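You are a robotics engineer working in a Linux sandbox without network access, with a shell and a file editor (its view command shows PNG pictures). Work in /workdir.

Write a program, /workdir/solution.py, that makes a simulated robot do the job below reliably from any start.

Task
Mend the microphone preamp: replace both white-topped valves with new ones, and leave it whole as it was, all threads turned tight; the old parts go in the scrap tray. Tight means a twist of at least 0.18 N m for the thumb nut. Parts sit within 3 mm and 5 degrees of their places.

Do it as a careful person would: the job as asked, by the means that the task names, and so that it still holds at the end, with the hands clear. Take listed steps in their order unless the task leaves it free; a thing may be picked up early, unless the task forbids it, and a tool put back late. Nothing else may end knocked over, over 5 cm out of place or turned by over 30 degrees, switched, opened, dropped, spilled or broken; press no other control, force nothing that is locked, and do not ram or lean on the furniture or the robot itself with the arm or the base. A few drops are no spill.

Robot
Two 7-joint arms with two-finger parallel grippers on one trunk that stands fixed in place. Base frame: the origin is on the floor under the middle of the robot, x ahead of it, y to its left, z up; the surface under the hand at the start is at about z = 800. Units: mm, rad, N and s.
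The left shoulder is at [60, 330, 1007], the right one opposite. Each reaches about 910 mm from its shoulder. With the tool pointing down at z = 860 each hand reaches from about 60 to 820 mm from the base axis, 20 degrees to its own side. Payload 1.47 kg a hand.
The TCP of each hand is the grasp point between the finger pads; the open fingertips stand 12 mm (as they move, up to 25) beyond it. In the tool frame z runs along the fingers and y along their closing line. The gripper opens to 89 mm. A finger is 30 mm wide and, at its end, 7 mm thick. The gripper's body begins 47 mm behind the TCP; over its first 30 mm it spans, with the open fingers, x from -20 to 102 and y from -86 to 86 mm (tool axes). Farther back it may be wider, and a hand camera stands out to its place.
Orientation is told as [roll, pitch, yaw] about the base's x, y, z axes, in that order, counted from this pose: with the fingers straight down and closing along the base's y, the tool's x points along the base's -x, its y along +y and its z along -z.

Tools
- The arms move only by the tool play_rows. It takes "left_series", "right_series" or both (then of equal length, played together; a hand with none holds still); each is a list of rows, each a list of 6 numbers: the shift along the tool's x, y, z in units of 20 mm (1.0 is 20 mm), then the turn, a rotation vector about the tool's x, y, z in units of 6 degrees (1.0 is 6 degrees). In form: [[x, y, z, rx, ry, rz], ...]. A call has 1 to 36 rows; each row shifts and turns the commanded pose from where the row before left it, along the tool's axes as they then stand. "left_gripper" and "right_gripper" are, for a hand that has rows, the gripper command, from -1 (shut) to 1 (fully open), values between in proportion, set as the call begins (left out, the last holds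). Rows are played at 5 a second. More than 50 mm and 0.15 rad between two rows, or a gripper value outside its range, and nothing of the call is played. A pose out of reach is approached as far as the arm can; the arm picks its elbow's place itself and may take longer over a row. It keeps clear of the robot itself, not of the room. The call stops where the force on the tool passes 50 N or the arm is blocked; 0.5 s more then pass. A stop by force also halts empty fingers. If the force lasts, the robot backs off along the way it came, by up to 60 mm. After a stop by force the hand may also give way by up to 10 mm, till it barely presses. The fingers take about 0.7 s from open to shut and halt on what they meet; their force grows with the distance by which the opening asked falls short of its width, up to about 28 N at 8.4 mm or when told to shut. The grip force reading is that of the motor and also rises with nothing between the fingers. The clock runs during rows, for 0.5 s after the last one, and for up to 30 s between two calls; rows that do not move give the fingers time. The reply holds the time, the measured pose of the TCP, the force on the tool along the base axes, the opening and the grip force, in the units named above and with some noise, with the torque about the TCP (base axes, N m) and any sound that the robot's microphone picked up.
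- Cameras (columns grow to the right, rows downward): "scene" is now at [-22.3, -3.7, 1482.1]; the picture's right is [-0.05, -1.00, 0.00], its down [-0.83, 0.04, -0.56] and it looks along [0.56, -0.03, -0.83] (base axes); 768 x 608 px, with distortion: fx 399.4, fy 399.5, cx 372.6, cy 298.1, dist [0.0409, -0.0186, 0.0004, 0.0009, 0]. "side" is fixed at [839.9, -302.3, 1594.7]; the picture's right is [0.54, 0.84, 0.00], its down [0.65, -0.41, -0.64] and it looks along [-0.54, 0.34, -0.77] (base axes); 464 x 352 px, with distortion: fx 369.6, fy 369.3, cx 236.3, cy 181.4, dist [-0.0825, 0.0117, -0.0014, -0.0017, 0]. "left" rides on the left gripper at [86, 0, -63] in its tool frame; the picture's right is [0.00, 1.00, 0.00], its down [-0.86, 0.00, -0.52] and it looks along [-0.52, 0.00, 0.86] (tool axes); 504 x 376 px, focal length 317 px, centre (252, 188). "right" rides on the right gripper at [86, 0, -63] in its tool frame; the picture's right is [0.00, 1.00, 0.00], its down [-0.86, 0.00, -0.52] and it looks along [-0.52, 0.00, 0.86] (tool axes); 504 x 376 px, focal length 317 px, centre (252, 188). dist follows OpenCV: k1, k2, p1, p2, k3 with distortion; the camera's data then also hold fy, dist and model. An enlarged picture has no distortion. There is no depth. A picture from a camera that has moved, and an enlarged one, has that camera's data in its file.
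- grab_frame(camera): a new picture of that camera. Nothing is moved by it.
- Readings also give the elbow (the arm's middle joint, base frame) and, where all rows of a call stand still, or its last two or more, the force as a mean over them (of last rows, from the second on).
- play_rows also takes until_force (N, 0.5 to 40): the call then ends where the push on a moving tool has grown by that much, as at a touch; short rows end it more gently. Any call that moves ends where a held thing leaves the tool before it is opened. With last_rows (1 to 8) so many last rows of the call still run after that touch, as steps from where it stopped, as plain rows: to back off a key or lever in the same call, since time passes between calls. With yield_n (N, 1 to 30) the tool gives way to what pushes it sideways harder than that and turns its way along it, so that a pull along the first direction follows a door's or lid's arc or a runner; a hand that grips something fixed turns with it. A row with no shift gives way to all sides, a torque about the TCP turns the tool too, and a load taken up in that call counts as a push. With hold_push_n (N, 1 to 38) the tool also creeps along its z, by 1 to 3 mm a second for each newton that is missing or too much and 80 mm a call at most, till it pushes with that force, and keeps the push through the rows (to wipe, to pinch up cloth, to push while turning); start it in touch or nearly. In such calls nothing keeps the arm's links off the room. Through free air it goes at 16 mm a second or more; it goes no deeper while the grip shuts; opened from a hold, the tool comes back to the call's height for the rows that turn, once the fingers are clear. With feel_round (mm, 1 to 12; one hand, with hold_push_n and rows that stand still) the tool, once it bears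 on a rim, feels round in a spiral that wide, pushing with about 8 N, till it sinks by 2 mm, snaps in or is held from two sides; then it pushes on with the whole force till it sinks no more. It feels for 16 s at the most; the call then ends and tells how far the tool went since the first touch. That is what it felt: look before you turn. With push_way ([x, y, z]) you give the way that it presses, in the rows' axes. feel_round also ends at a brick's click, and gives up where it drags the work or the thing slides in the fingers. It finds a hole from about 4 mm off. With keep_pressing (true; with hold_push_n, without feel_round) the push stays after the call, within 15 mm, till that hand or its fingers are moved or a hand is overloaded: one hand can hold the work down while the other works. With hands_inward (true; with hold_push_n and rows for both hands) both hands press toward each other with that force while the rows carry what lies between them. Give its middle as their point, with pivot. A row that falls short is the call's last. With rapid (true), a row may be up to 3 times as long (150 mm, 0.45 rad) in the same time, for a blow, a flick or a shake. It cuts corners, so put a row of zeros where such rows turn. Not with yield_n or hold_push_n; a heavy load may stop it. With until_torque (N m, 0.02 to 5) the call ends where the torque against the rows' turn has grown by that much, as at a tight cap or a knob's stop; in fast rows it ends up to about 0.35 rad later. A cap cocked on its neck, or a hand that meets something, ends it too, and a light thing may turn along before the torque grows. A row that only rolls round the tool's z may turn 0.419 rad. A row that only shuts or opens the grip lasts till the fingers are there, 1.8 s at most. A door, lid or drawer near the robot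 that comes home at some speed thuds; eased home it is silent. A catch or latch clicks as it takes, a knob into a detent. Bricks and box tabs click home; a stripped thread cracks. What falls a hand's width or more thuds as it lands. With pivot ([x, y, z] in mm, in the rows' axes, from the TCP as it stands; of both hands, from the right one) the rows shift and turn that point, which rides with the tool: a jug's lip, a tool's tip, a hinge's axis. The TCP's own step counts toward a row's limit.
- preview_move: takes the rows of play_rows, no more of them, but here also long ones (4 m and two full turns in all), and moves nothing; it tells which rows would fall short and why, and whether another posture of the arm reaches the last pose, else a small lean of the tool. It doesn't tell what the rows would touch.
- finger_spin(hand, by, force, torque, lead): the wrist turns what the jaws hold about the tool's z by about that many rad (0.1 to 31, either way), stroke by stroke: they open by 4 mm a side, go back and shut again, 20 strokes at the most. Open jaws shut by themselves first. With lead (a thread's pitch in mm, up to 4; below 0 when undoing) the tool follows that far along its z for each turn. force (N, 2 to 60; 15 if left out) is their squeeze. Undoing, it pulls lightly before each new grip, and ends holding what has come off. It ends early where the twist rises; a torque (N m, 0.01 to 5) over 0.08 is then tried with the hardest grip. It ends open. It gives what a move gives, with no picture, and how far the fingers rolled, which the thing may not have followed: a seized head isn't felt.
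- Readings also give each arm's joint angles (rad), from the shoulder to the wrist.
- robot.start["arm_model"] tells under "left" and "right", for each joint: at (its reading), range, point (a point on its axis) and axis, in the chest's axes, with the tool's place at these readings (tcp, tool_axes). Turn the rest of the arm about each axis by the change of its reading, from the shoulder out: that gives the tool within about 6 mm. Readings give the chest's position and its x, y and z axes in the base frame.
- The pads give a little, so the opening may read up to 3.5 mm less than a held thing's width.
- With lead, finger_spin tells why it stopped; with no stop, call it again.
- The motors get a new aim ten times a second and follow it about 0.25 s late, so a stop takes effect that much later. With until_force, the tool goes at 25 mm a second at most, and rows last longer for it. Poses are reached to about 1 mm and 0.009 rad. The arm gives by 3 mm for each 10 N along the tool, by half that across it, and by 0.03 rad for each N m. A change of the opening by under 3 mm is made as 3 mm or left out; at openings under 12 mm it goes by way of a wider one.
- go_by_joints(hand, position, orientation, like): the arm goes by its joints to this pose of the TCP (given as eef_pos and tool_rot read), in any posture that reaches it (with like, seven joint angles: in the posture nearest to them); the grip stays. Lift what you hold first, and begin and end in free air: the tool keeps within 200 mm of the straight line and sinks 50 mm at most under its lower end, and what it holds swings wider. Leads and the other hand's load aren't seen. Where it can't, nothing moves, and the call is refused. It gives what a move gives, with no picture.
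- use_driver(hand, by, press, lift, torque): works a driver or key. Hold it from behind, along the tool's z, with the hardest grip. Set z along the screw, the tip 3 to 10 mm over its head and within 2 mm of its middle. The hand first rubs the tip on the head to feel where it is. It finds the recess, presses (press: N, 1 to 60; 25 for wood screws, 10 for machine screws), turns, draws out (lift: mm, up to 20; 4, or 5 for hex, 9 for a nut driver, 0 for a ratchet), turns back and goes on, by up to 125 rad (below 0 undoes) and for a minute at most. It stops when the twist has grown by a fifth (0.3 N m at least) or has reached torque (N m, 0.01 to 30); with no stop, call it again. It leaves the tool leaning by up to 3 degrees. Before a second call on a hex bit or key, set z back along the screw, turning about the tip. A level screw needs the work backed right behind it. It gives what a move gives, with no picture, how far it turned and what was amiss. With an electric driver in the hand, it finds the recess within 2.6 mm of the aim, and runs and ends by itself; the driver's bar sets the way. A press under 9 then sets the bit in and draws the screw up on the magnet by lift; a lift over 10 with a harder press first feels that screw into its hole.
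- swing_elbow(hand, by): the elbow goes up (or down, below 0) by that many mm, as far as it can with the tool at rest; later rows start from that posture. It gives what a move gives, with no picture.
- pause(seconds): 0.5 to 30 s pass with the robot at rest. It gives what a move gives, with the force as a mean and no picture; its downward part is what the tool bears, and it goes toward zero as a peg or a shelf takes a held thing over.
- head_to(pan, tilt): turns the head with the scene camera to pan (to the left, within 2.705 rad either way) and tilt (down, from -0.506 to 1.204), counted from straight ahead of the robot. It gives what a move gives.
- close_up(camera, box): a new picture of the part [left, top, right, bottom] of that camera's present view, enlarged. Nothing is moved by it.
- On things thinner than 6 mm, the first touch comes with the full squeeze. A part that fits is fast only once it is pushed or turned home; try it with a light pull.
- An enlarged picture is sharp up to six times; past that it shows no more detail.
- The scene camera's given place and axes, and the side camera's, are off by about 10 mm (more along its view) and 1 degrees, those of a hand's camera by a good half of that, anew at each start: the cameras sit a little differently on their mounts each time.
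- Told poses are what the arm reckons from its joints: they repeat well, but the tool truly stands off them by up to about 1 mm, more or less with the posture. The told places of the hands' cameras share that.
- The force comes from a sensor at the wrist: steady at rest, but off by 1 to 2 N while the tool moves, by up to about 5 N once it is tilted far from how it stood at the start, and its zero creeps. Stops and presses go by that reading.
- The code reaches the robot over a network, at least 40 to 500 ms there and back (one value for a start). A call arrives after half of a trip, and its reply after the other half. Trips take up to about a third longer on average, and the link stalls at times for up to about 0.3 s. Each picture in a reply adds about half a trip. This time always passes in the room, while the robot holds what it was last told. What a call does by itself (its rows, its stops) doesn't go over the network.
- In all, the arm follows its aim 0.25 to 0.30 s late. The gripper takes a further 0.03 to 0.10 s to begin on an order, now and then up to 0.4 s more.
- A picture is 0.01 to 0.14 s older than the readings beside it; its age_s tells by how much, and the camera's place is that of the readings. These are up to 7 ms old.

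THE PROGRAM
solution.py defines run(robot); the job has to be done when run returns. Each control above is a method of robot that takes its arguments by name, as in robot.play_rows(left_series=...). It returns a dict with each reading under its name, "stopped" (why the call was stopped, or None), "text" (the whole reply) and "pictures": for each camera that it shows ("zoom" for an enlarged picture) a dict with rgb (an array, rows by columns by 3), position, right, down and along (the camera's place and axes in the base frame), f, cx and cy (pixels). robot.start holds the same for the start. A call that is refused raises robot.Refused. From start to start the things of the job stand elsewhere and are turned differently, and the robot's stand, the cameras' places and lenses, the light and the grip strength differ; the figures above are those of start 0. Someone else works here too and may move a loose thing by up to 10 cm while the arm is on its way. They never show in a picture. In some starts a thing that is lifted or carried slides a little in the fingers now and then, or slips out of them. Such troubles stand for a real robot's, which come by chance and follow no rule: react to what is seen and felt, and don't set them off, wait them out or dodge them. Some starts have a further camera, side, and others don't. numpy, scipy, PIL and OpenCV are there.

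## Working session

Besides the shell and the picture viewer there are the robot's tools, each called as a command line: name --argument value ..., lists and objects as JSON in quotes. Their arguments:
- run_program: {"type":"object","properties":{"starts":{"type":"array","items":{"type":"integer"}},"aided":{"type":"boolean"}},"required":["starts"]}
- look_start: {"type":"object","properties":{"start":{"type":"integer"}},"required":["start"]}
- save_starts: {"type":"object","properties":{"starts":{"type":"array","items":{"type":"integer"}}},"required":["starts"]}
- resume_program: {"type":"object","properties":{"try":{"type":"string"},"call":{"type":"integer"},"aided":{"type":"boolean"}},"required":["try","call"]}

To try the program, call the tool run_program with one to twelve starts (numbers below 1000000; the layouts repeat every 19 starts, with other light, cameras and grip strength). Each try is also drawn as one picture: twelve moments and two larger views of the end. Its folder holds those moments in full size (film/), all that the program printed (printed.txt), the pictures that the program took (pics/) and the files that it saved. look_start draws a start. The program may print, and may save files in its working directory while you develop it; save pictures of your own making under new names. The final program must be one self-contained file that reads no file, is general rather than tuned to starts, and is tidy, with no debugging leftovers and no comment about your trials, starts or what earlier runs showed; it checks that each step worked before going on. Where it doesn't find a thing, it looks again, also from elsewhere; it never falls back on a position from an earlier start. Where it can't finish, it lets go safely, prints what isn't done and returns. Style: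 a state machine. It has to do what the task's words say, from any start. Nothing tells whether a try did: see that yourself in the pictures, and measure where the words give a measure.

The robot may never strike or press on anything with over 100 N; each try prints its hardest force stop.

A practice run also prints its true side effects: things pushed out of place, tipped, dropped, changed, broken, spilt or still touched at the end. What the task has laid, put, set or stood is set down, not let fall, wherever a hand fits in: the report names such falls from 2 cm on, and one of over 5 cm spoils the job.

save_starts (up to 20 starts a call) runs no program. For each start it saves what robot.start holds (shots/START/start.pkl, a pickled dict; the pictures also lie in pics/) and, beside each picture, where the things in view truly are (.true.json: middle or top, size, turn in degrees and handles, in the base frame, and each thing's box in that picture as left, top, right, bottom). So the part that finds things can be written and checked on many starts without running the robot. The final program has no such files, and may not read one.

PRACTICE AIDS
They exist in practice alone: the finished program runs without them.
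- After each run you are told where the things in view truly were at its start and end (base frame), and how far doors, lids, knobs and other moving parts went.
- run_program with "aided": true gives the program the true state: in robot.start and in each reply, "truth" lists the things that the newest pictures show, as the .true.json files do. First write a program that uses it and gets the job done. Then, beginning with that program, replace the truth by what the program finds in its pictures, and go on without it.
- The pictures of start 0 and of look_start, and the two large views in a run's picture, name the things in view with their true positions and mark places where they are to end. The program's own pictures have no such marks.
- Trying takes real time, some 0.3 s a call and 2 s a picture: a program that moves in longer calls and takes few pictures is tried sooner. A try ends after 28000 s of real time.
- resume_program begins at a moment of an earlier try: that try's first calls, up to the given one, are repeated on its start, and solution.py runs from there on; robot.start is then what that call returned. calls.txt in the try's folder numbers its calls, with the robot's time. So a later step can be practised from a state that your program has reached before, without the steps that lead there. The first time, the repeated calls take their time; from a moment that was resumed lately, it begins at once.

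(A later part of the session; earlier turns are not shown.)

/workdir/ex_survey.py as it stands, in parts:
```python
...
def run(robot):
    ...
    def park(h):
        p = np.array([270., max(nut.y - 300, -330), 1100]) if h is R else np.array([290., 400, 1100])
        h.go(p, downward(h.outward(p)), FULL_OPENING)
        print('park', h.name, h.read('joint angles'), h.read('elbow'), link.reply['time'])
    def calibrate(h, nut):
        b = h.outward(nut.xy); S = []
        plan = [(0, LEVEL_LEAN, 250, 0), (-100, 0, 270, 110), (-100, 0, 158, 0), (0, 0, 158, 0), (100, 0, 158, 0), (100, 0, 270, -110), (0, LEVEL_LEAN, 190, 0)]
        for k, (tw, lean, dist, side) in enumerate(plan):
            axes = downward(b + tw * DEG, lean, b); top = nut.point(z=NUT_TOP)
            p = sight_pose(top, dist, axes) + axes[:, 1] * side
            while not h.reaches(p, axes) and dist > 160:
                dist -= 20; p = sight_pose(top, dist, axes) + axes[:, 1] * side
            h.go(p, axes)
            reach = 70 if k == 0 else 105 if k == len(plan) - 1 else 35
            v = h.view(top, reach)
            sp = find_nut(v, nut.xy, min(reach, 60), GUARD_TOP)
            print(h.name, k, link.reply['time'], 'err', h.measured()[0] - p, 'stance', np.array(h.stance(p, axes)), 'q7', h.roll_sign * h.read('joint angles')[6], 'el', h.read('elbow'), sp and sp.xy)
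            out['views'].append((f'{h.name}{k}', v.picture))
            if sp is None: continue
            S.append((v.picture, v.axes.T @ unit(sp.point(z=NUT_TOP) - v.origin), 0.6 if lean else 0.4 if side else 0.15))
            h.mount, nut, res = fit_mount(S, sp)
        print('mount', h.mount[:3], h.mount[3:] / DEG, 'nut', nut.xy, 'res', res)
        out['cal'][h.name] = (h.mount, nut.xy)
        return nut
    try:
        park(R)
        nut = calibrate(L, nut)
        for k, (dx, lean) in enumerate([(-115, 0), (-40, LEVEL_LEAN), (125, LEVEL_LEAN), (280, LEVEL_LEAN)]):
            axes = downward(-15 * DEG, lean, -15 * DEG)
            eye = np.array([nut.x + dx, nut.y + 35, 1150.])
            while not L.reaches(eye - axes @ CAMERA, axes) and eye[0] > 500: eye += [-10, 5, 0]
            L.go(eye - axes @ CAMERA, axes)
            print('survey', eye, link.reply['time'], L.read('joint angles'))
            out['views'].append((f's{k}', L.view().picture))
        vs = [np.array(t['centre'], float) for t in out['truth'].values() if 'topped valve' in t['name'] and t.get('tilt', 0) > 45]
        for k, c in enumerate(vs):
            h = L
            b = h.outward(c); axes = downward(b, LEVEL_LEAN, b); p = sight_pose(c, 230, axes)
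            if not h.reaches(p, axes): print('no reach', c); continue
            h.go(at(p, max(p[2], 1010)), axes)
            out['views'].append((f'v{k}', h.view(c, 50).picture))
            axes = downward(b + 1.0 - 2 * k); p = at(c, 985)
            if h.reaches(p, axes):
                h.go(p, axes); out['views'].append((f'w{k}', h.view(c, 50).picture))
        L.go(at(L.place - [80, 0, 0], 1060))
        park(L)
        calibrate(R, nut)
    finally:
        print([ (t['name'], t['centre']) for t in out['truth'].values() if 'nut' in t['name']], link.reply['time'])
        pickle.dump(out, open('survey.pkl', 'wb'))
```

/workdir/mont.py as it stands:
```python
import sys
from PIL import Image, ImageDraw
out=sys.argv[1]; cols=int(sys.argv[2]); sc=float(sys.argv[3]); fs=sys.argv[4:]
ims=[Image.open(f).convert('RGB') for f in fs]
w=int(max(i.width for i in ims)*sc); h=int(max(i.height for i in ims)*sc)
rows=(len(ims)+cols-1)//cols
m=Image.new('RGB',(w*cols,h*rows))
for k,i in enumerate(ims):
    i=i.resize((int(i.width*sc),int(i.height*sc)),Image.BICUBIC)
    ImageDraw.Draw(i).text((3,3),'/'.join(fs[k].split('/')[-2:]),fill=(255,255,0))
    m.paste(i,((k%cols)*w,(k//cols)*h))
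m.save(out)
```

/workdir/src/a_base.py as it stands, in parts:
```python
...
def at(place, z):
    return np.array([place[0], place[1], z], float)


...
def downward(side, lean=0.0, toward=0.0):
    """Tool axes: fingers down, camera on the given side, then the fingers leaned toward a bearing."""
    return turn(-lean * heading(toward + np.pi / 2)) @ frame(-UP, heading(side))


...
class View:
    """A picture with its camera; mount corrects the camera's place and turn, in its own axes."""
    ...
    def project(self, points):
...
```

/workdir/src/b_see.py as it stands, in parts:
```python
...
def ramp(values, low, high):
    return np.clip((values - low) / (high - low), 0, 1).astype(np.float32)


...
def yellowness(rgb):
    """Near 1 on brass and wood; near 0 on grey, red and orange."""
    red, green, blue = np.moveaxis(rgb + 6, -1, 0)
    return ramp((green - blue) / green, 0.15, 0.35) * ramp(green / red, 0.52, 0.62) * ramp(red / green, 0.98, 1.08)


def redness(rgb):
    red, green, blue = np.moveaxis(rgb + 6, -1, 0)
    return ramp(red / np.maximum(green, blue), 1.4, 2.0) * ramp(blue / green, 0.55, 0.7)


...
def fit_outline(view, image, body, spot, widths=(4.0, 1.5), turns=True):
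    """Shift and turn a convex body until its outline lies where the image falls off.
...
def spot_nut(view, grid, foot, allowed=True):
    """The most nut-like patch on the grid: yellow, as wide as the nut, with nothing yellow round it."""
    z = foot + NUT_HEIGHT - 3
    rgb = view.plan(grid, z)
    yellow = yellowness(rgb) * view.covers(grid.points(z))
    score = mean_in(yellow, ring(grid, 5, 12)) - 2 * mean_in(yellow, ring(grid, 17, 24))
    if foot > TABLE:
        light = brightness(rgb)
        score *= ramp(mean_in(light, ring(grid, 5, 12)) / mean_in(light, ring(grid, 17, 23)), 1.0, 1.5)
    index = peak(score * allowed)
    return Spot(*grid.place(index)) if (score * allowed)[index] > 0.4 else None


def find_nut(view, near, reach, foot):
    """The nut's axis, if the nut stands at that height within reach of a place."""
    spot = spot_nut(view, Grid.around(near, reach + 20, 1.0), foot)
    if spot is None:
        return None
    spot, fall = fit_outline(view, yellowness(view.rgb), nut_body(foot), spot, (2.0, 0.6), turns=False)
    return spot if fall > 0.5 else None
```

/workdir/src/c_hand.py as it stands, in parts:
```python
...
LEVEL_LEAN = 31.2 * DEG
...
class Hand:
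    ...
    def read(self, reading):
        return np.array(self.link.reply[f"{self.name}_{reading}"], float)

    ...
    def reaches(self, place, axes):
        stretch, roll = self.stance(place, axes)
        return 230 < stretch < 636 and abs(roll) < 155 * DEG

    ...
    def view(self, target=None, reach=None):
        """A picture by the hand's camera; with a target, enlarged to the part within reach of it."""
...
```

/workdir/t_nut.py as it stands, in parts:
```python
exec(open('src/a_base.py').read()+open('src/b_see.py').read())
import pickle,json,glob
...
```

View /workdir/v/m.png

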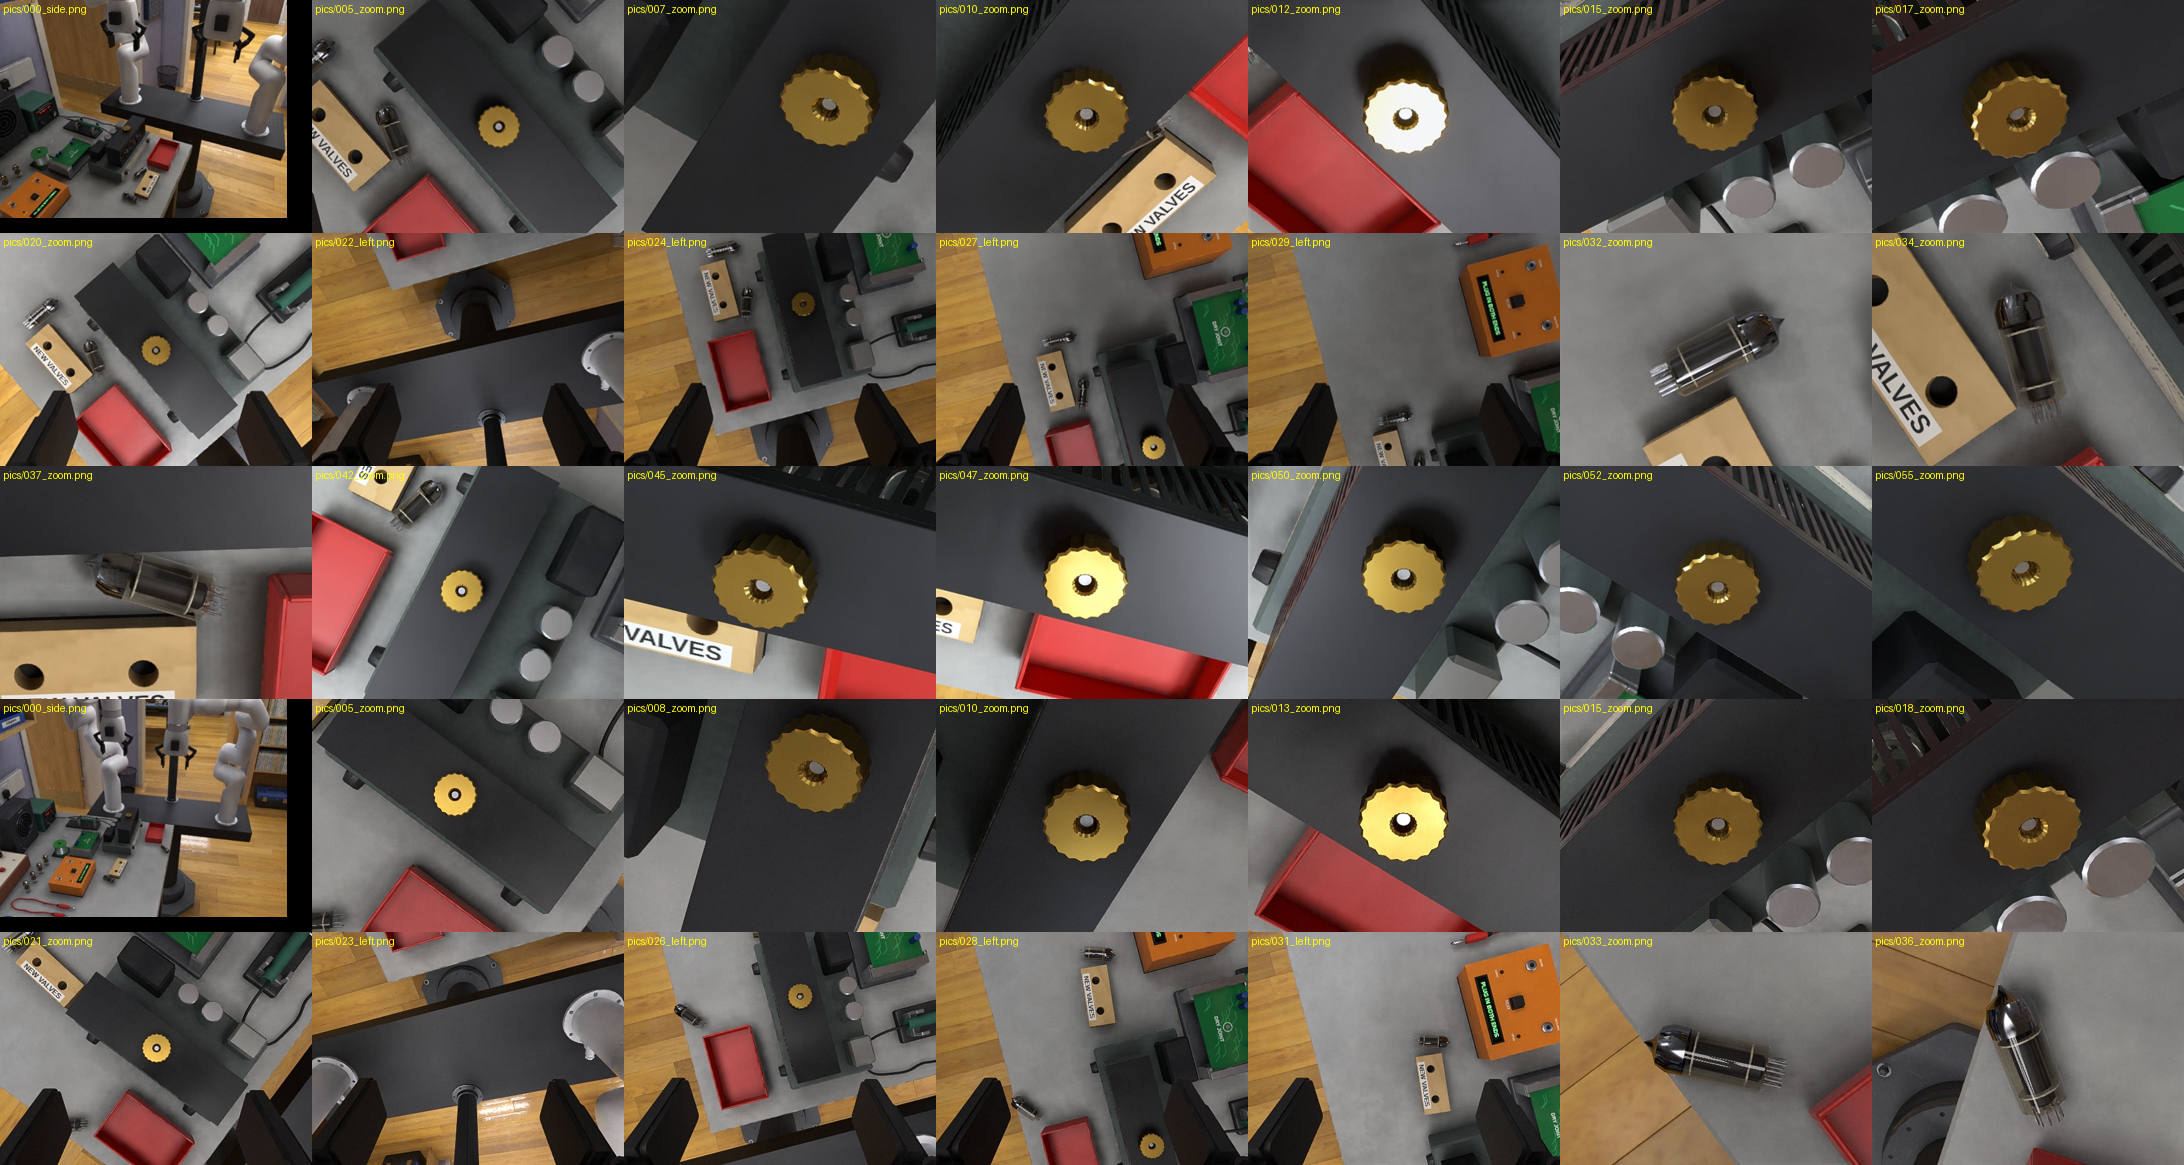

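```bash
cd /workdir; python3 - <<'E'
import re
s=open('src/b_see.py').read()
s=s.replace('''def redness(rgb):''','''def brassiness(rgb):
    """Yellow, or the white and lemon of brass that glares."""
    red, green, blue = np.moveaxis(rgb, -1, 0)
    return np.maximum(yellowness(rgb), ramp(np.minimum(red, green), 215, 235))


def redness(rgb):''')
s=s.replace("yellow = yellowness(rgb) * view.covers","yellow = brassiness(rgb) * view.covers")
s=s.replace("fit_outline(view, yellowness(view.rgb), nut_body","fit_outline(view, brassiness(view.rgb), nut_body")
open('src/b_see.py','w').write(s)
s=open('ex_survey.py').read()
s=s.replace("[(-115, 0), (-40, LEVEL_LEAN), (125, LEVEL_LEAN), (280, LEVEL_LEAN)]","[(-120, LEVEL_LEAN), (30, LEVEL_LEAN), (170, LEVEL_LEAN), (290, LEVEL_LEAN)]")
s=s.replace("""            axes = downward(b + 1.0 - 2 * k); p = at(c, 985)
""","""            axes = downward(b + 1.0 - 2 * k); p = at(c, 985)
            if not h.reaches(p, axes): axes = downward(b + 1.0 - 2 * k, 0.3, b); p = c - axes[:, 2] * 185
""")
s=s.replace("        print('park'","        0 and print('park'").replace("            print(h.name, k,","            sp or print(h.name, k,").replace("            print('survey'","            0 and print('survey'").replace(", 'res', res)",", 'res', abs(res).max().round(1))")
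s=s.replace("        print([ (t['name']","        0 and print([ (t['name']")
open('ex_survey.py','w').write(s)
E
cat src/a_base.py src/b_see.py src/c_hand.py ex_survey.py > solution.py
```

```text
(no output)
```

run_program --starts '[19,21,22,23,24,26]' --aided true

```text
start 19: the program ran to its end; ended at 78 s after 47 calls; force stops 0; side effects: none; picture: runs/011_start19/film.png
truly, at the start (base frame, mm): microphone preamp middle [387.0, -68.0, 869.0], turned -180.0 degrees; valve guard middle [387.0, -44.0, 889.0], turned -180.0 degrees; silver-topped valve middle [485.0, 115.0, 811.0], turned 18.0 degrees; silver-topped valve middle [657.0, 7.0, 811.0], turned -14.0 degrees; silver-topped valve middle [318.0, -44.0, 884.0], turned -180.0 degrees; thumb nut middle [387.0, -44.0, 934.0], turned -180.0 degrees; white-topped valve middle [360.0, -44.0, 884.0], turned -180.0 degrees; scrap tray top [355.0, 70.0, 803.0], turned 180.0 degrees; soldering iron middle [352.0, -302.0, 841.0], turned -90.0 degrees; circuit board middle [510.0, -220.0, 850.0], turned 180.0 degrees; soldering iron cord middle [297.0, -270.0, 809.0]; soldering iron rest middle [350.0, -300.0, 825.0], turned -90.0 degrees; circuit board holder middle [510.0, -220.0, 823.0], turned 180.0 degrees; scrap tray middle [355.0, 70.0, 815.0], turned 180.0 degrees; solder wire reel middle [540.0, -318.0, 831.0], turned -90.0 degrees; tip temperature knob middle [352.0, -451.0, 846.0], turned to 0.0 degrees (shut 0.0, open 270.0)
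truly, at the end (base frame, mm): microphone preamp middle [387.0, -68.0, 869.0], turned -180.0 degrees; valve guard middle [387.0, -44.0, 889.0], turned -180.0 degrees; silver-topped valve middle [485.0, 115.0, 811.0], turned 18.0 degrees; silver-topped valve middle [657.0, 7.0, 811.0], turned -14.0 degrees; thumb nut middle [387.0, -44.0, 934.0], turned -180.0 degrees; scrap tray top [355.0, 70.0, 803.0], turned 180.0 degrees; scrap tray middle [355.0, 70.0, 815.0], turned 180.0 degrees; soldering iron middle [352.0, -302.0, 841.0], turned -90.0 degrees; circuit board middle [510.0, -220.0, 850.0], turned 180.0 degrees; soldering iron cord middle [297.0, -270.0, 809.0]; circuit board holder middle [510.0, -220.0, 823.0], turned 180.0 degrees; soldering iron rest middle [350.0, -300.0, 825.0], turned -90.0 degrees; valve holder middle [595.0, -30.0, 808.0], turned 178.0 degrees; solder wire reel middle [540.0, -318.0, 831.0], turned -90.0 degrees; solder reel stand middle [565.0, -318.0, 833.0], turned -90.0 degrees; lead tester test button middle [710.0, -190.0, 856.0], slid to -0.0 (shut 0.0, open 3.0)
truly, parts that move: tip temperature knob turns from 0 (shut) to 270 (open) degrees: 0 at the start, 0 to 0 on the way, 0 at the end; soldering station power switch turns from 0 (shut) to 48 (open) degrees: -0 at the start, -0 to -0 on the way, -0 at the end; lead tester test button slides from 0 (shut) to 3 (open) mm: -0 at the start, -0 to -0 on the way, -0 at the end
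mount [-1.22  2.69  2.85] [ 0.01  0.02 -0.11] nut [387.34 -43.28] res 0.9
mount [ 2.59 -2.05 -0.12] [-0.1  -0.38 -0.45] nut [386.51 -44.08] res 0.8

start 21: the program ran to its end; ended at 67 s after 39 calls; force stops 0; side effects: none; picture: runs/011_start21/film.png
truly, at the start (base frame, mm): microphone preamp middle [536.0, -29.0, 869.0], turned 177.0 degrees; valve guard middle [538.0, -4.0, 889.0], turned 177.0 degrees; silver-topped valve middle [393.0, 47.0, 811.0], turned 135.0 degrees; silver-topped valve middle [332.0, 44.0, 811.0], turned -172.0 degrees; thumb nut middle [538.0, -4.0, 934.0], turned 177.0 degrees; scrap tray top [415.0, 114.0, 803.0], turned -2.0 degrees; scrap tray middle [415.0, 114.0, 815.0], turned -2.0 degrees; soldering iron middle [402.0, -252.0, 841.0], turned -90.0 degrees; valve holder middle [550.0, 120.0, 808.0], turned 180.0 degrees; soldering iron cord middle [347.0, -220.0, 809.0]; soldering iron rest middle [400.0, -250.0, 825.0], turned -90.0 degrees; circuit board middle [560.0, -170.0, 850.0], turned 180.0 degrees
truly, at the end (base frame, mm): microphone preamp middle [536.0, -29.0, 869.0], turned 177.0 degrees; valve guard middle [538.0, -4.0, 889.0], turned 177.0 degrees; silver-topped valve middle [393.0, 47.0, 811.0], turned 135.0 degrees; silver-topped valve middle [332.0, 44.0, 811.0], turned -172.0 degrees; thumb nut middle [538.0, -4.0, 934.0], turned 177.0 degrees; scrap tray top [415.0, 114.0, 803.0], turned -2.0 degrees; circuit board middle [560.0, -170.0, 850.0], turned 180.0 degrees; circuit board holder middle [560.0, -170.0, 823.0], turned 180.0 degrees; valve holder middle [550.0, 120.0, 808.0], turned 180.0 degrees; scrap tray middle [415.0, 114.0, 815.0], turned -2.0 degrees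; soldering iron middle [402.0, -252.0, 841.0], turned -90.0 degrees; soldering iron rest middle [400.0, -250.0, 825.0], turned -90.0 degrees; lead tester test button middle [760.0, -140.0, 856.0], slid to -0.0 (shut 0.0, open 3.0); solder wire reel middle [590.0, -268.0, 831.0], turned -90.0 degrees; soldering iron cord middle [347.0, -220.0, 809.0]; solder reel stand middle [615.0, -268.0, 833.0], turned -90.0 degrees
truly, parts that move: tip temperature knob turns from 0 (shut) to 270 (open) degrees: 0 at the start, 0 to 0 on the way, 0 at the end; soldering station power switch turns from 0 (shut) to 48 (open) degrees: -0 at the start, -0 to -0 on the way, -0 at the end; lead tester test button slides from 0 (shut) to 3 (open) mm: -0 at the start, -0 to -0 on the way, -0 at the end
mount [-0.85  3.53 -4.26] [0.29 0.16 0.5 ] nut [536.28  -4.42] res 1.0
no reach [393.  47. 811.]
no reach [332.  44. 811.]
mount [ 1.69 -5.81 -7.13] [0.15 0.13 0.33] nut [537.55  -4.51] res 1.0

start 22: the program ran to its end; ended at 89 s after 47 calls; force stops 0; side effects: none; picture: runs/011_start22/film.png
truly, at the start (base frame, mm): microphone preamp middle [490.0, -66.0, 869.0], turned -174.0 degrees; valve guard middle [488.0, -42.0, 889.0], turned -174.0 degrees; silver-topped valve middle [331.0, -32.0, 811.0], turned 83.0 degrees; silver-topped valve middle [514.0, -39.0, 884.0], turned -174.0 degrees; silver-topped valve middle [282.0, -88.0, 811.0], turned 51.0 degrees; silver-topped valve middle [419.0, -50.0, 884.0], turned -174.0 degrees; thumb nut middle [488.0, -42.0, 934.0], turned -174.0 degrees; white-topped valve middle [556.0, -34.0, 884.0], turned -174.0 degrees; white-topped valve middle [461.0, -45.0, 884.0], turned -174.0 degrees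; scrap tray top [355.0, 70.0, 803.0], turned 180.0 degrees; soldering iron middle [352.0, -302.0, 841.0], turned -90.0 degrees; circuit board middle [510.0, -220.0, 850.0], turned 180.0 degrees; soldering iron cord middle [297.0, -270.0, 809.0]; soldering iron rest middle [350.0, -300.0, 825.0], turned -90.0 degrees; circuit board holder middle [510.0, -220.0, 823.0], turned 180.0 degrees; scrap tray middle [355.0, 70.0, 815.0], turned 180.0 degrees
truly, at the end (base frame, mm): microphone preamp middle [490.0, -66.0, 869.0], turned -174.0 degrees; valve guard middle [488.0, -42.0, 889.0], turned -174.0 degrees; silver-topped valve middle [331.0, -32.0, 811.0], turned 83.0 degrees; silver-topped valve middle [514.0, -39.0, 884.0], turned -174.0 degrees; silver-topped valve middle [282.0, -88.0, 811.0], turned 51.0 degrees; silver-topped valve middle [419.0, -50.0, 884.0], turned -174.0 degrees; thumb nut middle [488.0, -42.0, 934.0], turned -174.0 degrees; white-topped valve middle [556.0, -34.0, 884.0], turned -174.0 degrees; white-topped valve middle [461.0, -45.0, 884.0], turned -174.0 degrees; scrap tray top [355.0, 70.0, 803.0], turned 180.0 degrees; circuit board middle [510.0, -220.0, 850.0], turned 180.0 degrees; valve holder middle [500.0, 70.0, 808.0], turned 180.0 degrees; circuit board holder middle [510.0, -220.0, 823.0], turned 180.0 degrees; scrap tray middle [355.0, 70.0, 815.0], turned 180.0 degrees; soldering iron middle [352.0, -302.0, 841.0], turned -90.0 degrees; lead tester test button middle [710.0, -190.0, 856.0], slid to -0.0 (shut 0.0, open 3.0)
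truly, parts that move: tip temperature knob turns from 0 (shut) to 270 (open) degrees: 0 at the start, 0 to 0 on the way, 0 at the end; soldering station power switch turns from 0 (shut) to 48 (open) degrees: -0 at the start, -0 to -0 on the way, -0 at the end; lead tester test button slides from 0 (shut) to 3 (open) mm: -0 at the start, -0 to -0 on the way, -0 at the end
mount [-3.11 -0.65  4.92] [0.1  0.22 0.33] nut [488.51 -42.61] res 0.4
mount [0.44 3.94 3.56] [-0.53 -0.2  -0.41] nut [488.54 -42.25] res 1.2

start 23: the program ran to its end; ended at 80 s after 47 calls; force stops 0; side effects: none; picture: runs/011_start23/film.png
truly, at the start (base frame, mm): microphone preamp middle [409.0, -58.0, 869.0], turned 179.0 degrees; valve guard middle [409.0, -34.0, 889.0], turned 179.0 degrees; silver-topped valve middle [595.0, 47.0, 811.0], turned -132.0 degrees; silver-topped valve middle [436.0, -34.0, 884.0], turned 179.0 degrees; silver-topped valve middle [555.0, -57.0, 811.0], turned -146.0 degrees; silver-topped valve middle [340.0, -32.0, 884.0], turned 179.0 degrees; thumb nut middle [409.0, -34.0, 934.0], turned 179.0 degrees; white-topped valve middle [382.0, -33.0, 884.0], turned 179.0 degrees; scrap tray top [355.0, 70.0, 803.0], turned 180.0 degrees; soldering iron middle [352.0, -302.0, 841.0], turned -90.0 degrees; scrap tray middle [355.0, 70.0, 815.0], turned 180.0 degrees; circuit board middle [510.0, -220.0, 850.0], turned 180.0 degrees; soldering iron cord middle [297.0, -270.0, 809.0]; soldering iron rest middle [350.0, -300.0, 825.0], turned -90.0 degrees; valve holder middle [529.0, 102.0, 808.0], turned 171.0 degrees; circuit board holder middle [510.0, -220.0, 823.0], turned 180.0 degrees
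truly, at the end (base frame, mm): microphone preamp middle [409.0, -58.0, 869.0], turned 179.0 degrees; valve guard middle [409.0, -34.0, 889.0], turned 179.0 degrees; silver-topped valve middle [595.0, 47.0, 811.0], turned -132.0 degrees; silver-topped valve middle [555.0, -57.0, 811.0], turned -146.0 degrees; thumb nut middle [409.0, -34.0, 934.0], turned 179.0 degrees; scrap tray top [355.0, 70.0, 803.0], turned 180.0 degrees; scrap tray middle [355.0, 70.0, 815.0], turned 180.0 degrees; circuit board middle [510.0, -220.0, 850.0], turned 180.0 degrees; soldering iron middle [352.0, -302.0, 841.0], turned -90.0 degrees; circuit board holder middle [510.0, -220.0, 823.0], turned 180.0 degrees; valve holder middle [529.0, 102.0, 808.0], turned 171.0 degrees; soldering iron cord middle [297.0, -270.0, 809.0]; soldering iron rest middle [350.0, -300.0, 825.0], turned -90.0 degrees; solder wire reel middle [540.0, -318.0, 831.0], turned -90.0 degrees; solder reel stand middle [565.0, -318.0, 833.0], turned -90.0 degrees; lead tester test button middle [710.0, -190.0, 856.0], slid to -0.0 (shut 0.0, open 3.0)
truly, parts that move: tip temperature knob turns from 0 (shut) to 270 (open) degrees: 0 at the start, 0 to 0 on the way, 0 at the end; soldering station power switch turns from 0 (shut) to 48 (open) degrees: -0 at the start, -0 to -0 on the way, -0 at the end; lead tester test button slides from 0 (shut) to 3 (open) mm: -0 at the start, -0 to -0 on the way, -0 at the end
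mount [-3.89  2.08 -4.57] [ 0.25  0.4  -0.51] nut [408.84 -34.71] res 0.8
right 2 65.4 err [-0.44  0.86 -1.1 ] stance [460.55  -1.75] q7 -1.703 el [  78.1 -296.2 1302. ] None
right 3 69.1 err [-0.24  0.15 -0.9 ] stance [456.42   0.01] q7 0.058 el [  72.8 -299.  1303. ] None
right 4 72.9 err [-0.43  0.82 -1.1 ] stance [460.6    1.76] q7 1.787 el [  81. -300. 1302.] None
mount [ 3.11 -3.78 12.2 ] [-0.07 -0.59 -0.07] nut [410.04 -34.72] res 0.8

start 24: the program crashed; ended at 69 s after 40 calls; force stops 0; side effects: none; picture: runs/011_start24/film.png
truly, at the start (base frame, mm): microphone preamp middle [373.0, 36.0, 869.0], turned 178.0 degrees; valve guard middle [374.0, 61.0, 889.0], turned 178.0 degrees; silver-topped valve middle [432.0, 214.0, 811.0], turned -36.0 degrees; silver-topped valve middle [542.0, 150.0, 811.0], turned -111.0 degrees; thumb nut middle [374.0, 61.0, 934.0], turned 178.0 degrees; scrap tray top [305.0, 170.0, 803.0], turned 180.0 degrees; soldering iron middle [302.0, -202.0, 841.0], turned -90.0 degrees; circuit board middle [460.0, -120.0, 850.0], turned 180.0 degrees; scrap tray middle [305.0, 170.0, 815.0], turned 180.0 degrees; circuit board holder middle [460.0, -120.0, 823.0], turned 180.0 degrees; soldering iron cord middle [247.0, -170.0, 809.0]; soldering iron rest middle [300.0, -200.0, 825.0], turned -90.0 degrees; valve holder middle [446.0, 164.0, 808.0], turned 170.0 degrees; solder wire reel middle [490.0, -218.0, 831.0], turned -90.0 degrees
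truly, at the end (base frame, mm): microphone preamp middle [373.0, 36.0, 869.0], turned 178.0 degrees; valve guard middle [374.0, 61.0, 889.0], turned 178.0 degrees; silver-topped valve middle [432.0, 214.0, 811.0], turned -36.0 degrees; silver-topped valve middle [542.0, 150.0, 811.0], turned -111.0 degrees; thumb nut middle [374.0, 61.0, 934.0], turned 178.0 degrees; scrap tray top [305.0, 170.0, 803.0], turned 180.0 degrees; scrap tray middle [305.0, 170.0, 815.0], turned 180.0 degrees; circuit board middle [460.0, -120.0, 850.0], turned 180.0 degrees; soldering iron middle [302.0, -202.0, 841.0], turned -90.0 degrees; valve holder middle [446.0, 164.0, 808.0], turned 170.0 degrees; circuit board holder middle [460.0, -120.0, 823.0], turned 180.0 degrees; soldering iron cord middle [247.0, -170.0, 809.0]; soldering iron rest middle [300.0, -200.0, 825.0], turned -90.0 degrees; solder wire reel middle [490.0, -218.0, 831.0], turned -90.0 degrees; solder reel stand middle [515.0, -218.0, 833.0], turned -90.0 degrees; lead tester test button middle [660.0, -90.0, 856.0], slid to -0.0 (shut 0.0, open 3.0)
truly, parts that move: tip temperature knob turns from 0 (shut) to 270 (open) degrees: 0 at the start, 0 to 0 on the way, 0 at the end; soldering station power switch turns from 0 (shut) to 48 (open) degrees: -0 at the start, -0 to -0 on the way, -0 at the end; lead tester test button slides from 0 (shut) to 3 (open) mm: -0 at the start, -0 to -0 on the way, -0 at the end
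mount [-1.07  1.3  -4.85] [ 0.08 -0.14 -0.45] nut [374.49  60.88] res 0.4
no reach [432. 214. 811.]
Traceback (most recent call last):
  File "solution.py", line 561, in run
    calibrate(R, nut)
    ~~~~~~~~~^^^^^^^^
  File "solution.py", line 526, in calibrate
    h.go(p, axes)
    ~~~~^^^^^^^^^
  File "solution.py", line 458, in go
    self.follow([(place, self.axes if axes is None else axes)], opening, step)
    ~~~~~~~~~~~^^^^^^^^^^^^^^^^^^^^^^^^^^^^^^^^^^^^^^^^^^^^^^^^^^^^^^^^^^^^^^^
  File "solution.py", line 450, in follow
    raise Trouble(f"the {self.name} hand was stopped: {stopped}")
<run_path>.Trouble: the right hand was stopped: stopped in row 4 (right hand): the arm was blocked (forearm on something outside); the commanded pose is now the measured one

start 26: the program ran to its end; ended at 82 s after 47 calls; force stops 0; side effects: none; picture: runs/011_start26/film.png
truly, at the start (base frame, mm): microphone preamp middle [515.0, -119.0, 869.0], turned 180.0 degrees; valve guard middle [515.0, -94.0, 889.0], turned 180.0 degrees; silver-topped valve middle [665.0, -92.0, 811.0], turned -100.0 degrees; silver-topped valve middle [689.0, 60.0, 811.0], turned 28.0 degrees; silver-topped valve middle [446.0, -94.0, 884.0], turned 180.0 degrees; thumb nut middle [515.0, -94.0, 934.0], turned 180.0 degrees; white-topped valve middle [488.0, -94.0, 884.0], turned 180.0 degrees; scrap tray top [455.0, 20.0, 803.0], turned 180.0 degrees; soldering iron middle [452.0, -352.0, 841.0], turned -90.0 degrees; scrap tray middle [455.0, 20.0, 815.0], turned 180.0 degrees; soldering iron cord middle [397.0, -320.0, 809.0]; soldering iron rest middle [450.0, -350.0, 825.0], turned -90.0 degrees
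truly, at the end (base frame, mm): microphone preamp middle [515.0, -119.0, 869.0], turned 180.0 degrees; valve guard middle [515.0, -94.0, 889.0], turned 180.0 degrees; silver-topped valve middle [665.0, -92.0, 811.0], turned -100.0 degrees; silver-topped valve middle [689.0, 60.0, 811.0], turned 28.0 degrees; thumb nut middle [515.0, -94.0, 934.0], turned 180.0 degrees; scrap tray top [455.0, 20.0, 803.0], turned 180.0 degrees; scrap tray middle [455.0, 20.0, 815.0], turned 180.0 degrees; circuit board middle [610.0, -270.0, 850.0], turned 180.0 degrees; soldering iron middle [452.0, -352.0, 841.0], turned -90.0 degrees; valve holder middle [600.0, 20.0, 808.0], turned 180.0 degrees; circuit board holder middle [610.0, -270.0, 823.0], turned 180.0 degrees; soldering iron cord middle [397.0, -320.0, 809.0]; soldering iron rest middle [450.0, -350.0, 825.0], turned -90.0 degrees; solder wire reel middle [640.0, -368.0, 831.0], turned -90.0 degrees; solder reel stand middle [665.0, -368.0, 833.0], turned -90.0 degrees; lead tester test button middle [810.0, -240.0, 856.0], slid to -0.0 (shut 0.0, open 3.0)
truly, parts that move: tip temperature knob turns from 0 (shut) to 270 (open) degrees: 0 at the start, 0 to 0 on the way, 0 at the end; soldering station power switch turns from 0 (shut) to 48 (open) degrees: -0 at the start, -0 to -0 on the way, -0 at the end; lead tester test button slides from 0 (shut) to 3 (open) mm: -0 at the start, -0 to -0 on the way, -0 at the end
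mount [-1.1   4.04 -1.5 ] [-0.05  0.37  0.32] nut [515.25 -92.68] res 1.0
mount [ 3.62  1.   -7.8 ] [0.04 0.43 0.97] nut [515.52 -93.83] res 3.2
```

View /workdir/runs/011_start24/film.png

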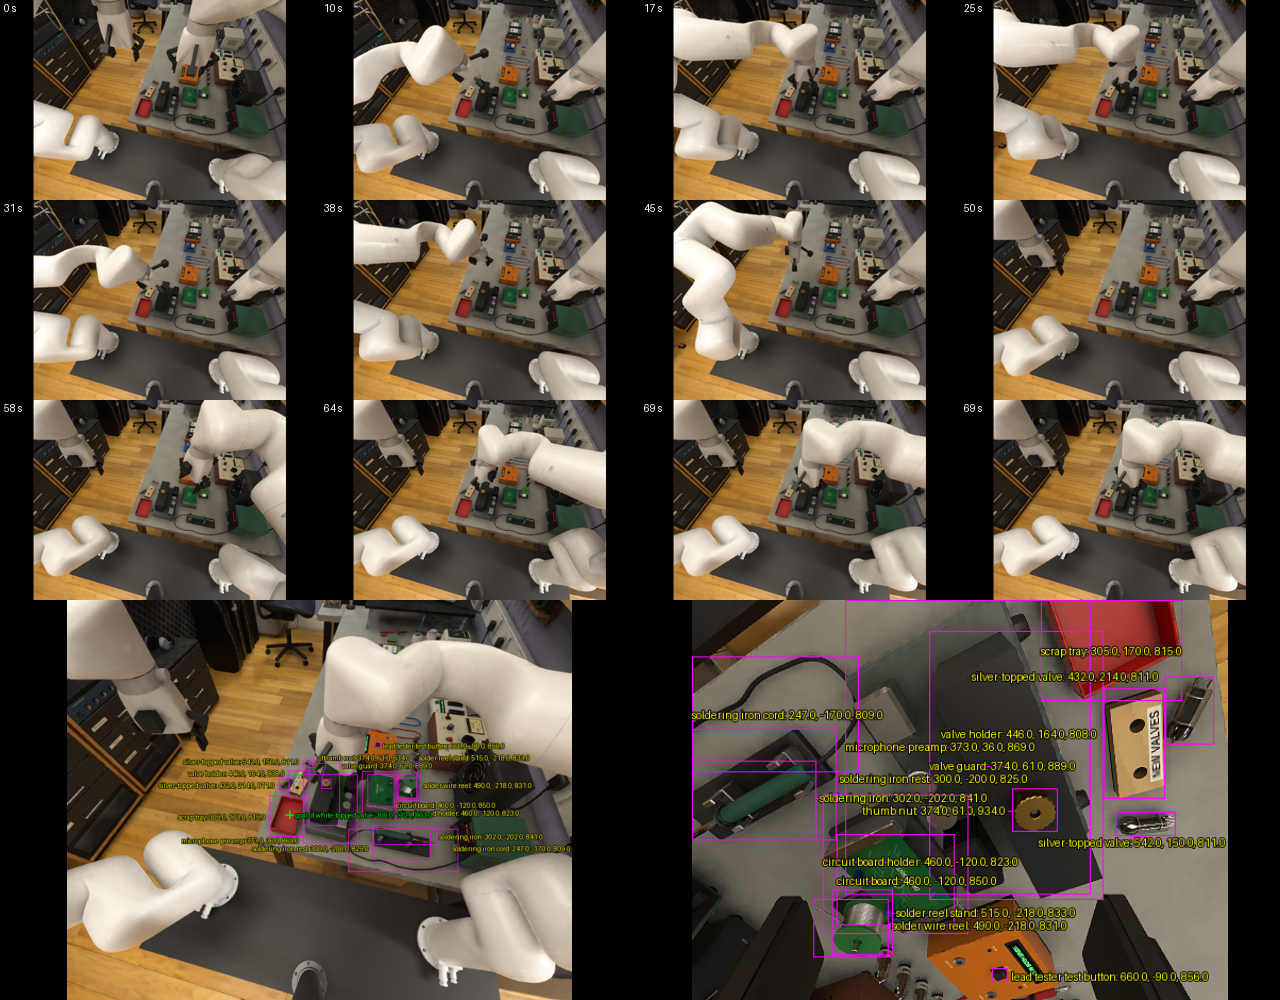

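```bash
cd /workdir; tail -3 runs/011_start24/calls.txt; cat > ex_shelf.py <<'E'

import pickle
def run(robot):
    r = robot.start
    print({k: r[k] for k in ('right_elbow', 'right_joint angles', 'right_eef_pos', 'right_tool_rot')})
    out = []
    for pan, tilt in ((-1.2, 0.2), (-0.7, 0.0)):
        robot.head_to(pan=pan, tilt=tilt)
        out.append(robot.grab_frame(camera='scene')['pictures']['scene'])
    out.append(robot.grab_frame(camera='side')['pictures']['side'])
    pickle.dump(out, open('shelf.pkl', 'wb'))
E
cp ex_shelf.py solution.py
```

```text
38 67.3 s play_rows
39 67.6 s close_up
40 69.3 s play_rows
```

resume_program --try "011_start24" --call 40

```text
start 24: the program ran to its end; ended at 74 s after 5 calls; force stops 0; side effects: none; picture: runs/012_start24/film.png
truly, at the start (base frame, mm): microphone preamp middle [373.0, 36.0, 869.0], turned 178.0 degrees; valve guard middle [374.0, 61.0, 889.0], turned 178.0 degrees; silver-topped valve middle [432.0, 214.0, 811.0], turned -36.0 degrees; silver-topped valve middle [542.0, 150.0, 811.0], turned -111.0 degrees; thumb nut middle [374.0, 61.0, 934.0], turned 178.0 degrees; scrap tray top [305.0, 170.0, 803.0], turned 180.0 degrees; soldering iron middle [302.0, -202.0, 841.0], turned -90.0 degrees; circuit board middle [460.0, -120.0, 850.0], turned 180.0 degrees; scrap tray middle [305.0, 170.0, 815.0], turned 180.0 degrees; circuit board holder middle [460.0, -120.0, 823.0], turned 180.0 degrees; soldering iron cord middle [247.0, -170.0, 809.0]; soldering iron rest middle [300.0, -200.0, 825.0], turned -90.0 degrees; valve holder middle [446.0, 164.0, 808.0], turned 170.0 degrees; solder wire reel middle [490.0, -218.0, 831.0], turned -90.0 degrees
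truly, at the end (base frame, mm): microphone preamp middle [373.0, 36.0, 869.0], turned 178.0 degrees; valve guard middle [374.0, 61.0, 889.0], turned 178.0 degrees; silver-topped valve middle [432.0, 214.0, 811.0], turned -36.0 degrees; silver-topped valve middle [542.0, 150.0, 811.0], turned -111.0 degrees; thumb nut middle [374.0, 61.0, 934.0], turned 178.0 degrees; scrap tray top [305.0, 170.0, 803.0], turned 180.0 degrees; scrap tray middle [305.0, 170.0, 815.0], turned 180.0 degrees; circuit board middle [460.0, -120.0, 850.0], turned 180.0 degrees; soldering iron middle [302.0, -202.0, 841.0], turned -90.0 degrees; valve holder middle [446.0, 164.0, 808.0], turned 170.0 degrees; circuit board holder middle [460.0, -120.0, 823.0], turned 180.0 degrees; soldering iron cord middle [247.0, -170.0, 809.0]; soldering iron rest middle [300.0, -200.0, 825.0], turned -90.0 degrees; solder wire reel middle [490.0, -218.0, 831.0], turned -90.0 degrees; solder reel stand middle [515.0, -218.0, 833.0], turned -90.0 degrees; lead tester test button middle [660.0, -90.0, 856.0], slid to -0.0 (shut 0.0, open 3.0)
truly, parts that move: tip temperature knob turns from 0 (shut) to 270 (open) degrees: 0 at the start, 0 to 0 on the way, 0 at the end; soldering station power switch turns from 0 (shut) to 48 (open) degrees: -0 at the start, -0 to -0 on the way, -0 at the end; lead tester test button slides from 0 (shut) to 3 (open) mm: -0 at the start, -0 to -0 on the way, -0 at the end
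{'right_elbow': [101.1, -332.1, 1302.3], 'right_joint angles': [-1.297, 0.166, 2.313, 1.904, -0.15, 1.353, -1.583], 'right_eef_pos': [325.6, 30.6, 1055.8], 'right_tool_rot': [-0.001, -0.026, -0.503]}
```

```bash
cd /workdir; python3 mont.py v/m.png 3 1 $(ls runs/012_start24/pics/*.png | tail -3)
```

```text
(no output)
```

View /workdir/v/m.png

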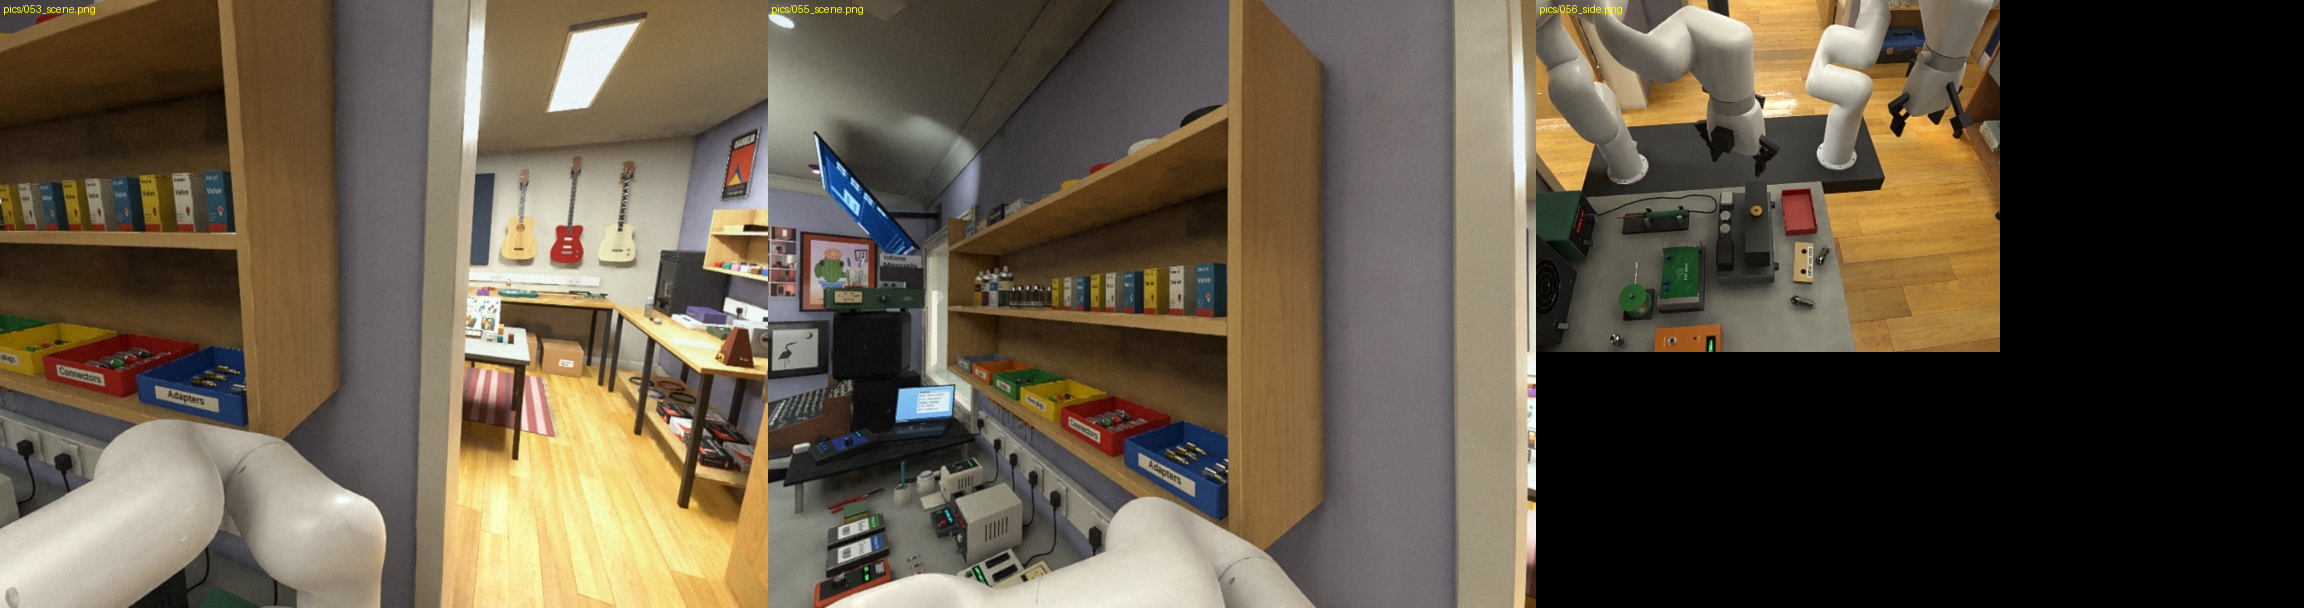

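```bash
cd /workdir; cat > t.py <<'E'
exec(open('src/a_base.py').read())
import pickle
np.set_printoptions(precision=1,suppress=True)
P=pickle.load(open('runs/012_start24/shelf.pkl','rb'))
def ray(p,u,v):
    V=View(p); f=lambda a: V.project(V.origin+V.axes@np.array([a[0],a[1],1])*1000)-[u,v]
    a=least_squares(f,[0,0]).x; return V.origin,V.axes@np.array([*a,1])
for wall in (-550,-575):
  for p,j,c in ((P[0],(338,390),(250,445)),(P[1],(555,498),(467,572))):
    o,d=ray(p,*j); J=o+d*(wall-o[1])/d[1]
    o,d=ray(p,*c); C=o+d*(J[0]-o[0])/d[0]
    print(wall,J,C)
for s in range(19):
    d=pickle.load(open(f'shots/{s}/start.pkl','rb')); print(s,d['right_elbow'],d['right_joint angles'])
E
python3 t.py
```

```text
-550 [ 168.4 -550.  1310.2] [ 168.4 -353.4 1341.3]
-550 [ 178.7 -550.  1317.3] [ 178.7 -354.6 1318.1]
-575 [ 181.3 -575.  1296.4] [ 181.3 -367.4 1329.2]
-575 [ 189.1 -575.  1303.7] [ 189.1 -369.5 1304.5]
0 [56.9, -393.1, 1297.9] [1.162, -0.36, -0.445, 1.602, -0.161, 1.864, -2.447]
1 [36.9, -444.0, 1281.2] [1.173, -0.555, -0.452, 1.937, -0.236, 1.712, -2.395]
2 [65.1, -392.0, 1298.0] [1.241, -0.349, -0.497, 1.585, -0.171, 1.862, -2.423]
3 [55.9, -415.0, 1291.9] [1.227, -0.435, -0.485, 1.787, -0.199, 1.742, -2.396]
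4 [46.0, -431.7, 1286.1] [1.203, -0.503, -0.48, 1.969, -0.225, 1.627, -2.379]
5 [114.1, -295.9, 1297.9] [0.382, 0.04, 0.209, 1.468, -0.009, 1.635, -2.552]
6 [28.9, -468.9, 1268.0] [1.194, -0.654, -0.44, 1.866, -0.274, 1.871, -2.388]
7 [36.9, -452.9, 1276.9] [1.196, -0.586, -0.48, 2.044, -0.258, 1.625, -2.372]
8 [45.8, -391.9, 1298.0] [1.052, -0.372, -0.367, 1.841, -0.131, 1.649, -2.442]
9 [38.0, -437.9, 1284.0] [1.168, -0.531, -0.44, 1.817, -0.225, 1.808, -2.414]
10 [41.1, -448.1, 1280.1] [1.215, -0.565, -0.461, 1.798, -0.251, 1.854, -2.393]
11 [51.1, -353.9, 1303.9] [0.841, -0.257, -0.176, 1.794, -0.044, 1.6, -2.471]
12 [49.0, -364.0, 1303.0] [0.908, -0.284, -0.243, 1.761, -0.068, 1.655, -2.473]
13 [45.0, -440.0, 1283.0] [1.218, -0.532, -0.476, 1.878, -0.239, 1.742, -2.384]
14 [59.1, -359.9, 1303.0] [0.984, -0.255, -0.316, 1.562, -0.08, 1.822, -2.482]
15 [36.0, -448.2, 1279.0] [1.176, -0.571, -0.459, 1.976, -0.243, 1.684, -2.388]
16 [54.2, -421.1, 1291.0] [1.234, -0.457, -0.48, 1.665, -0.216, 1.88, -2.412]
17 [45.0, -390.9, 1297.9] [1.037, -0.37, -0.356, 1.78, -0.127, 1.71, -2.457]
18 [37.0, -457.9, 1275.2] [1.208, -0.604, -0.468, 1.932, -0.264, 1.754, -2.377]
```

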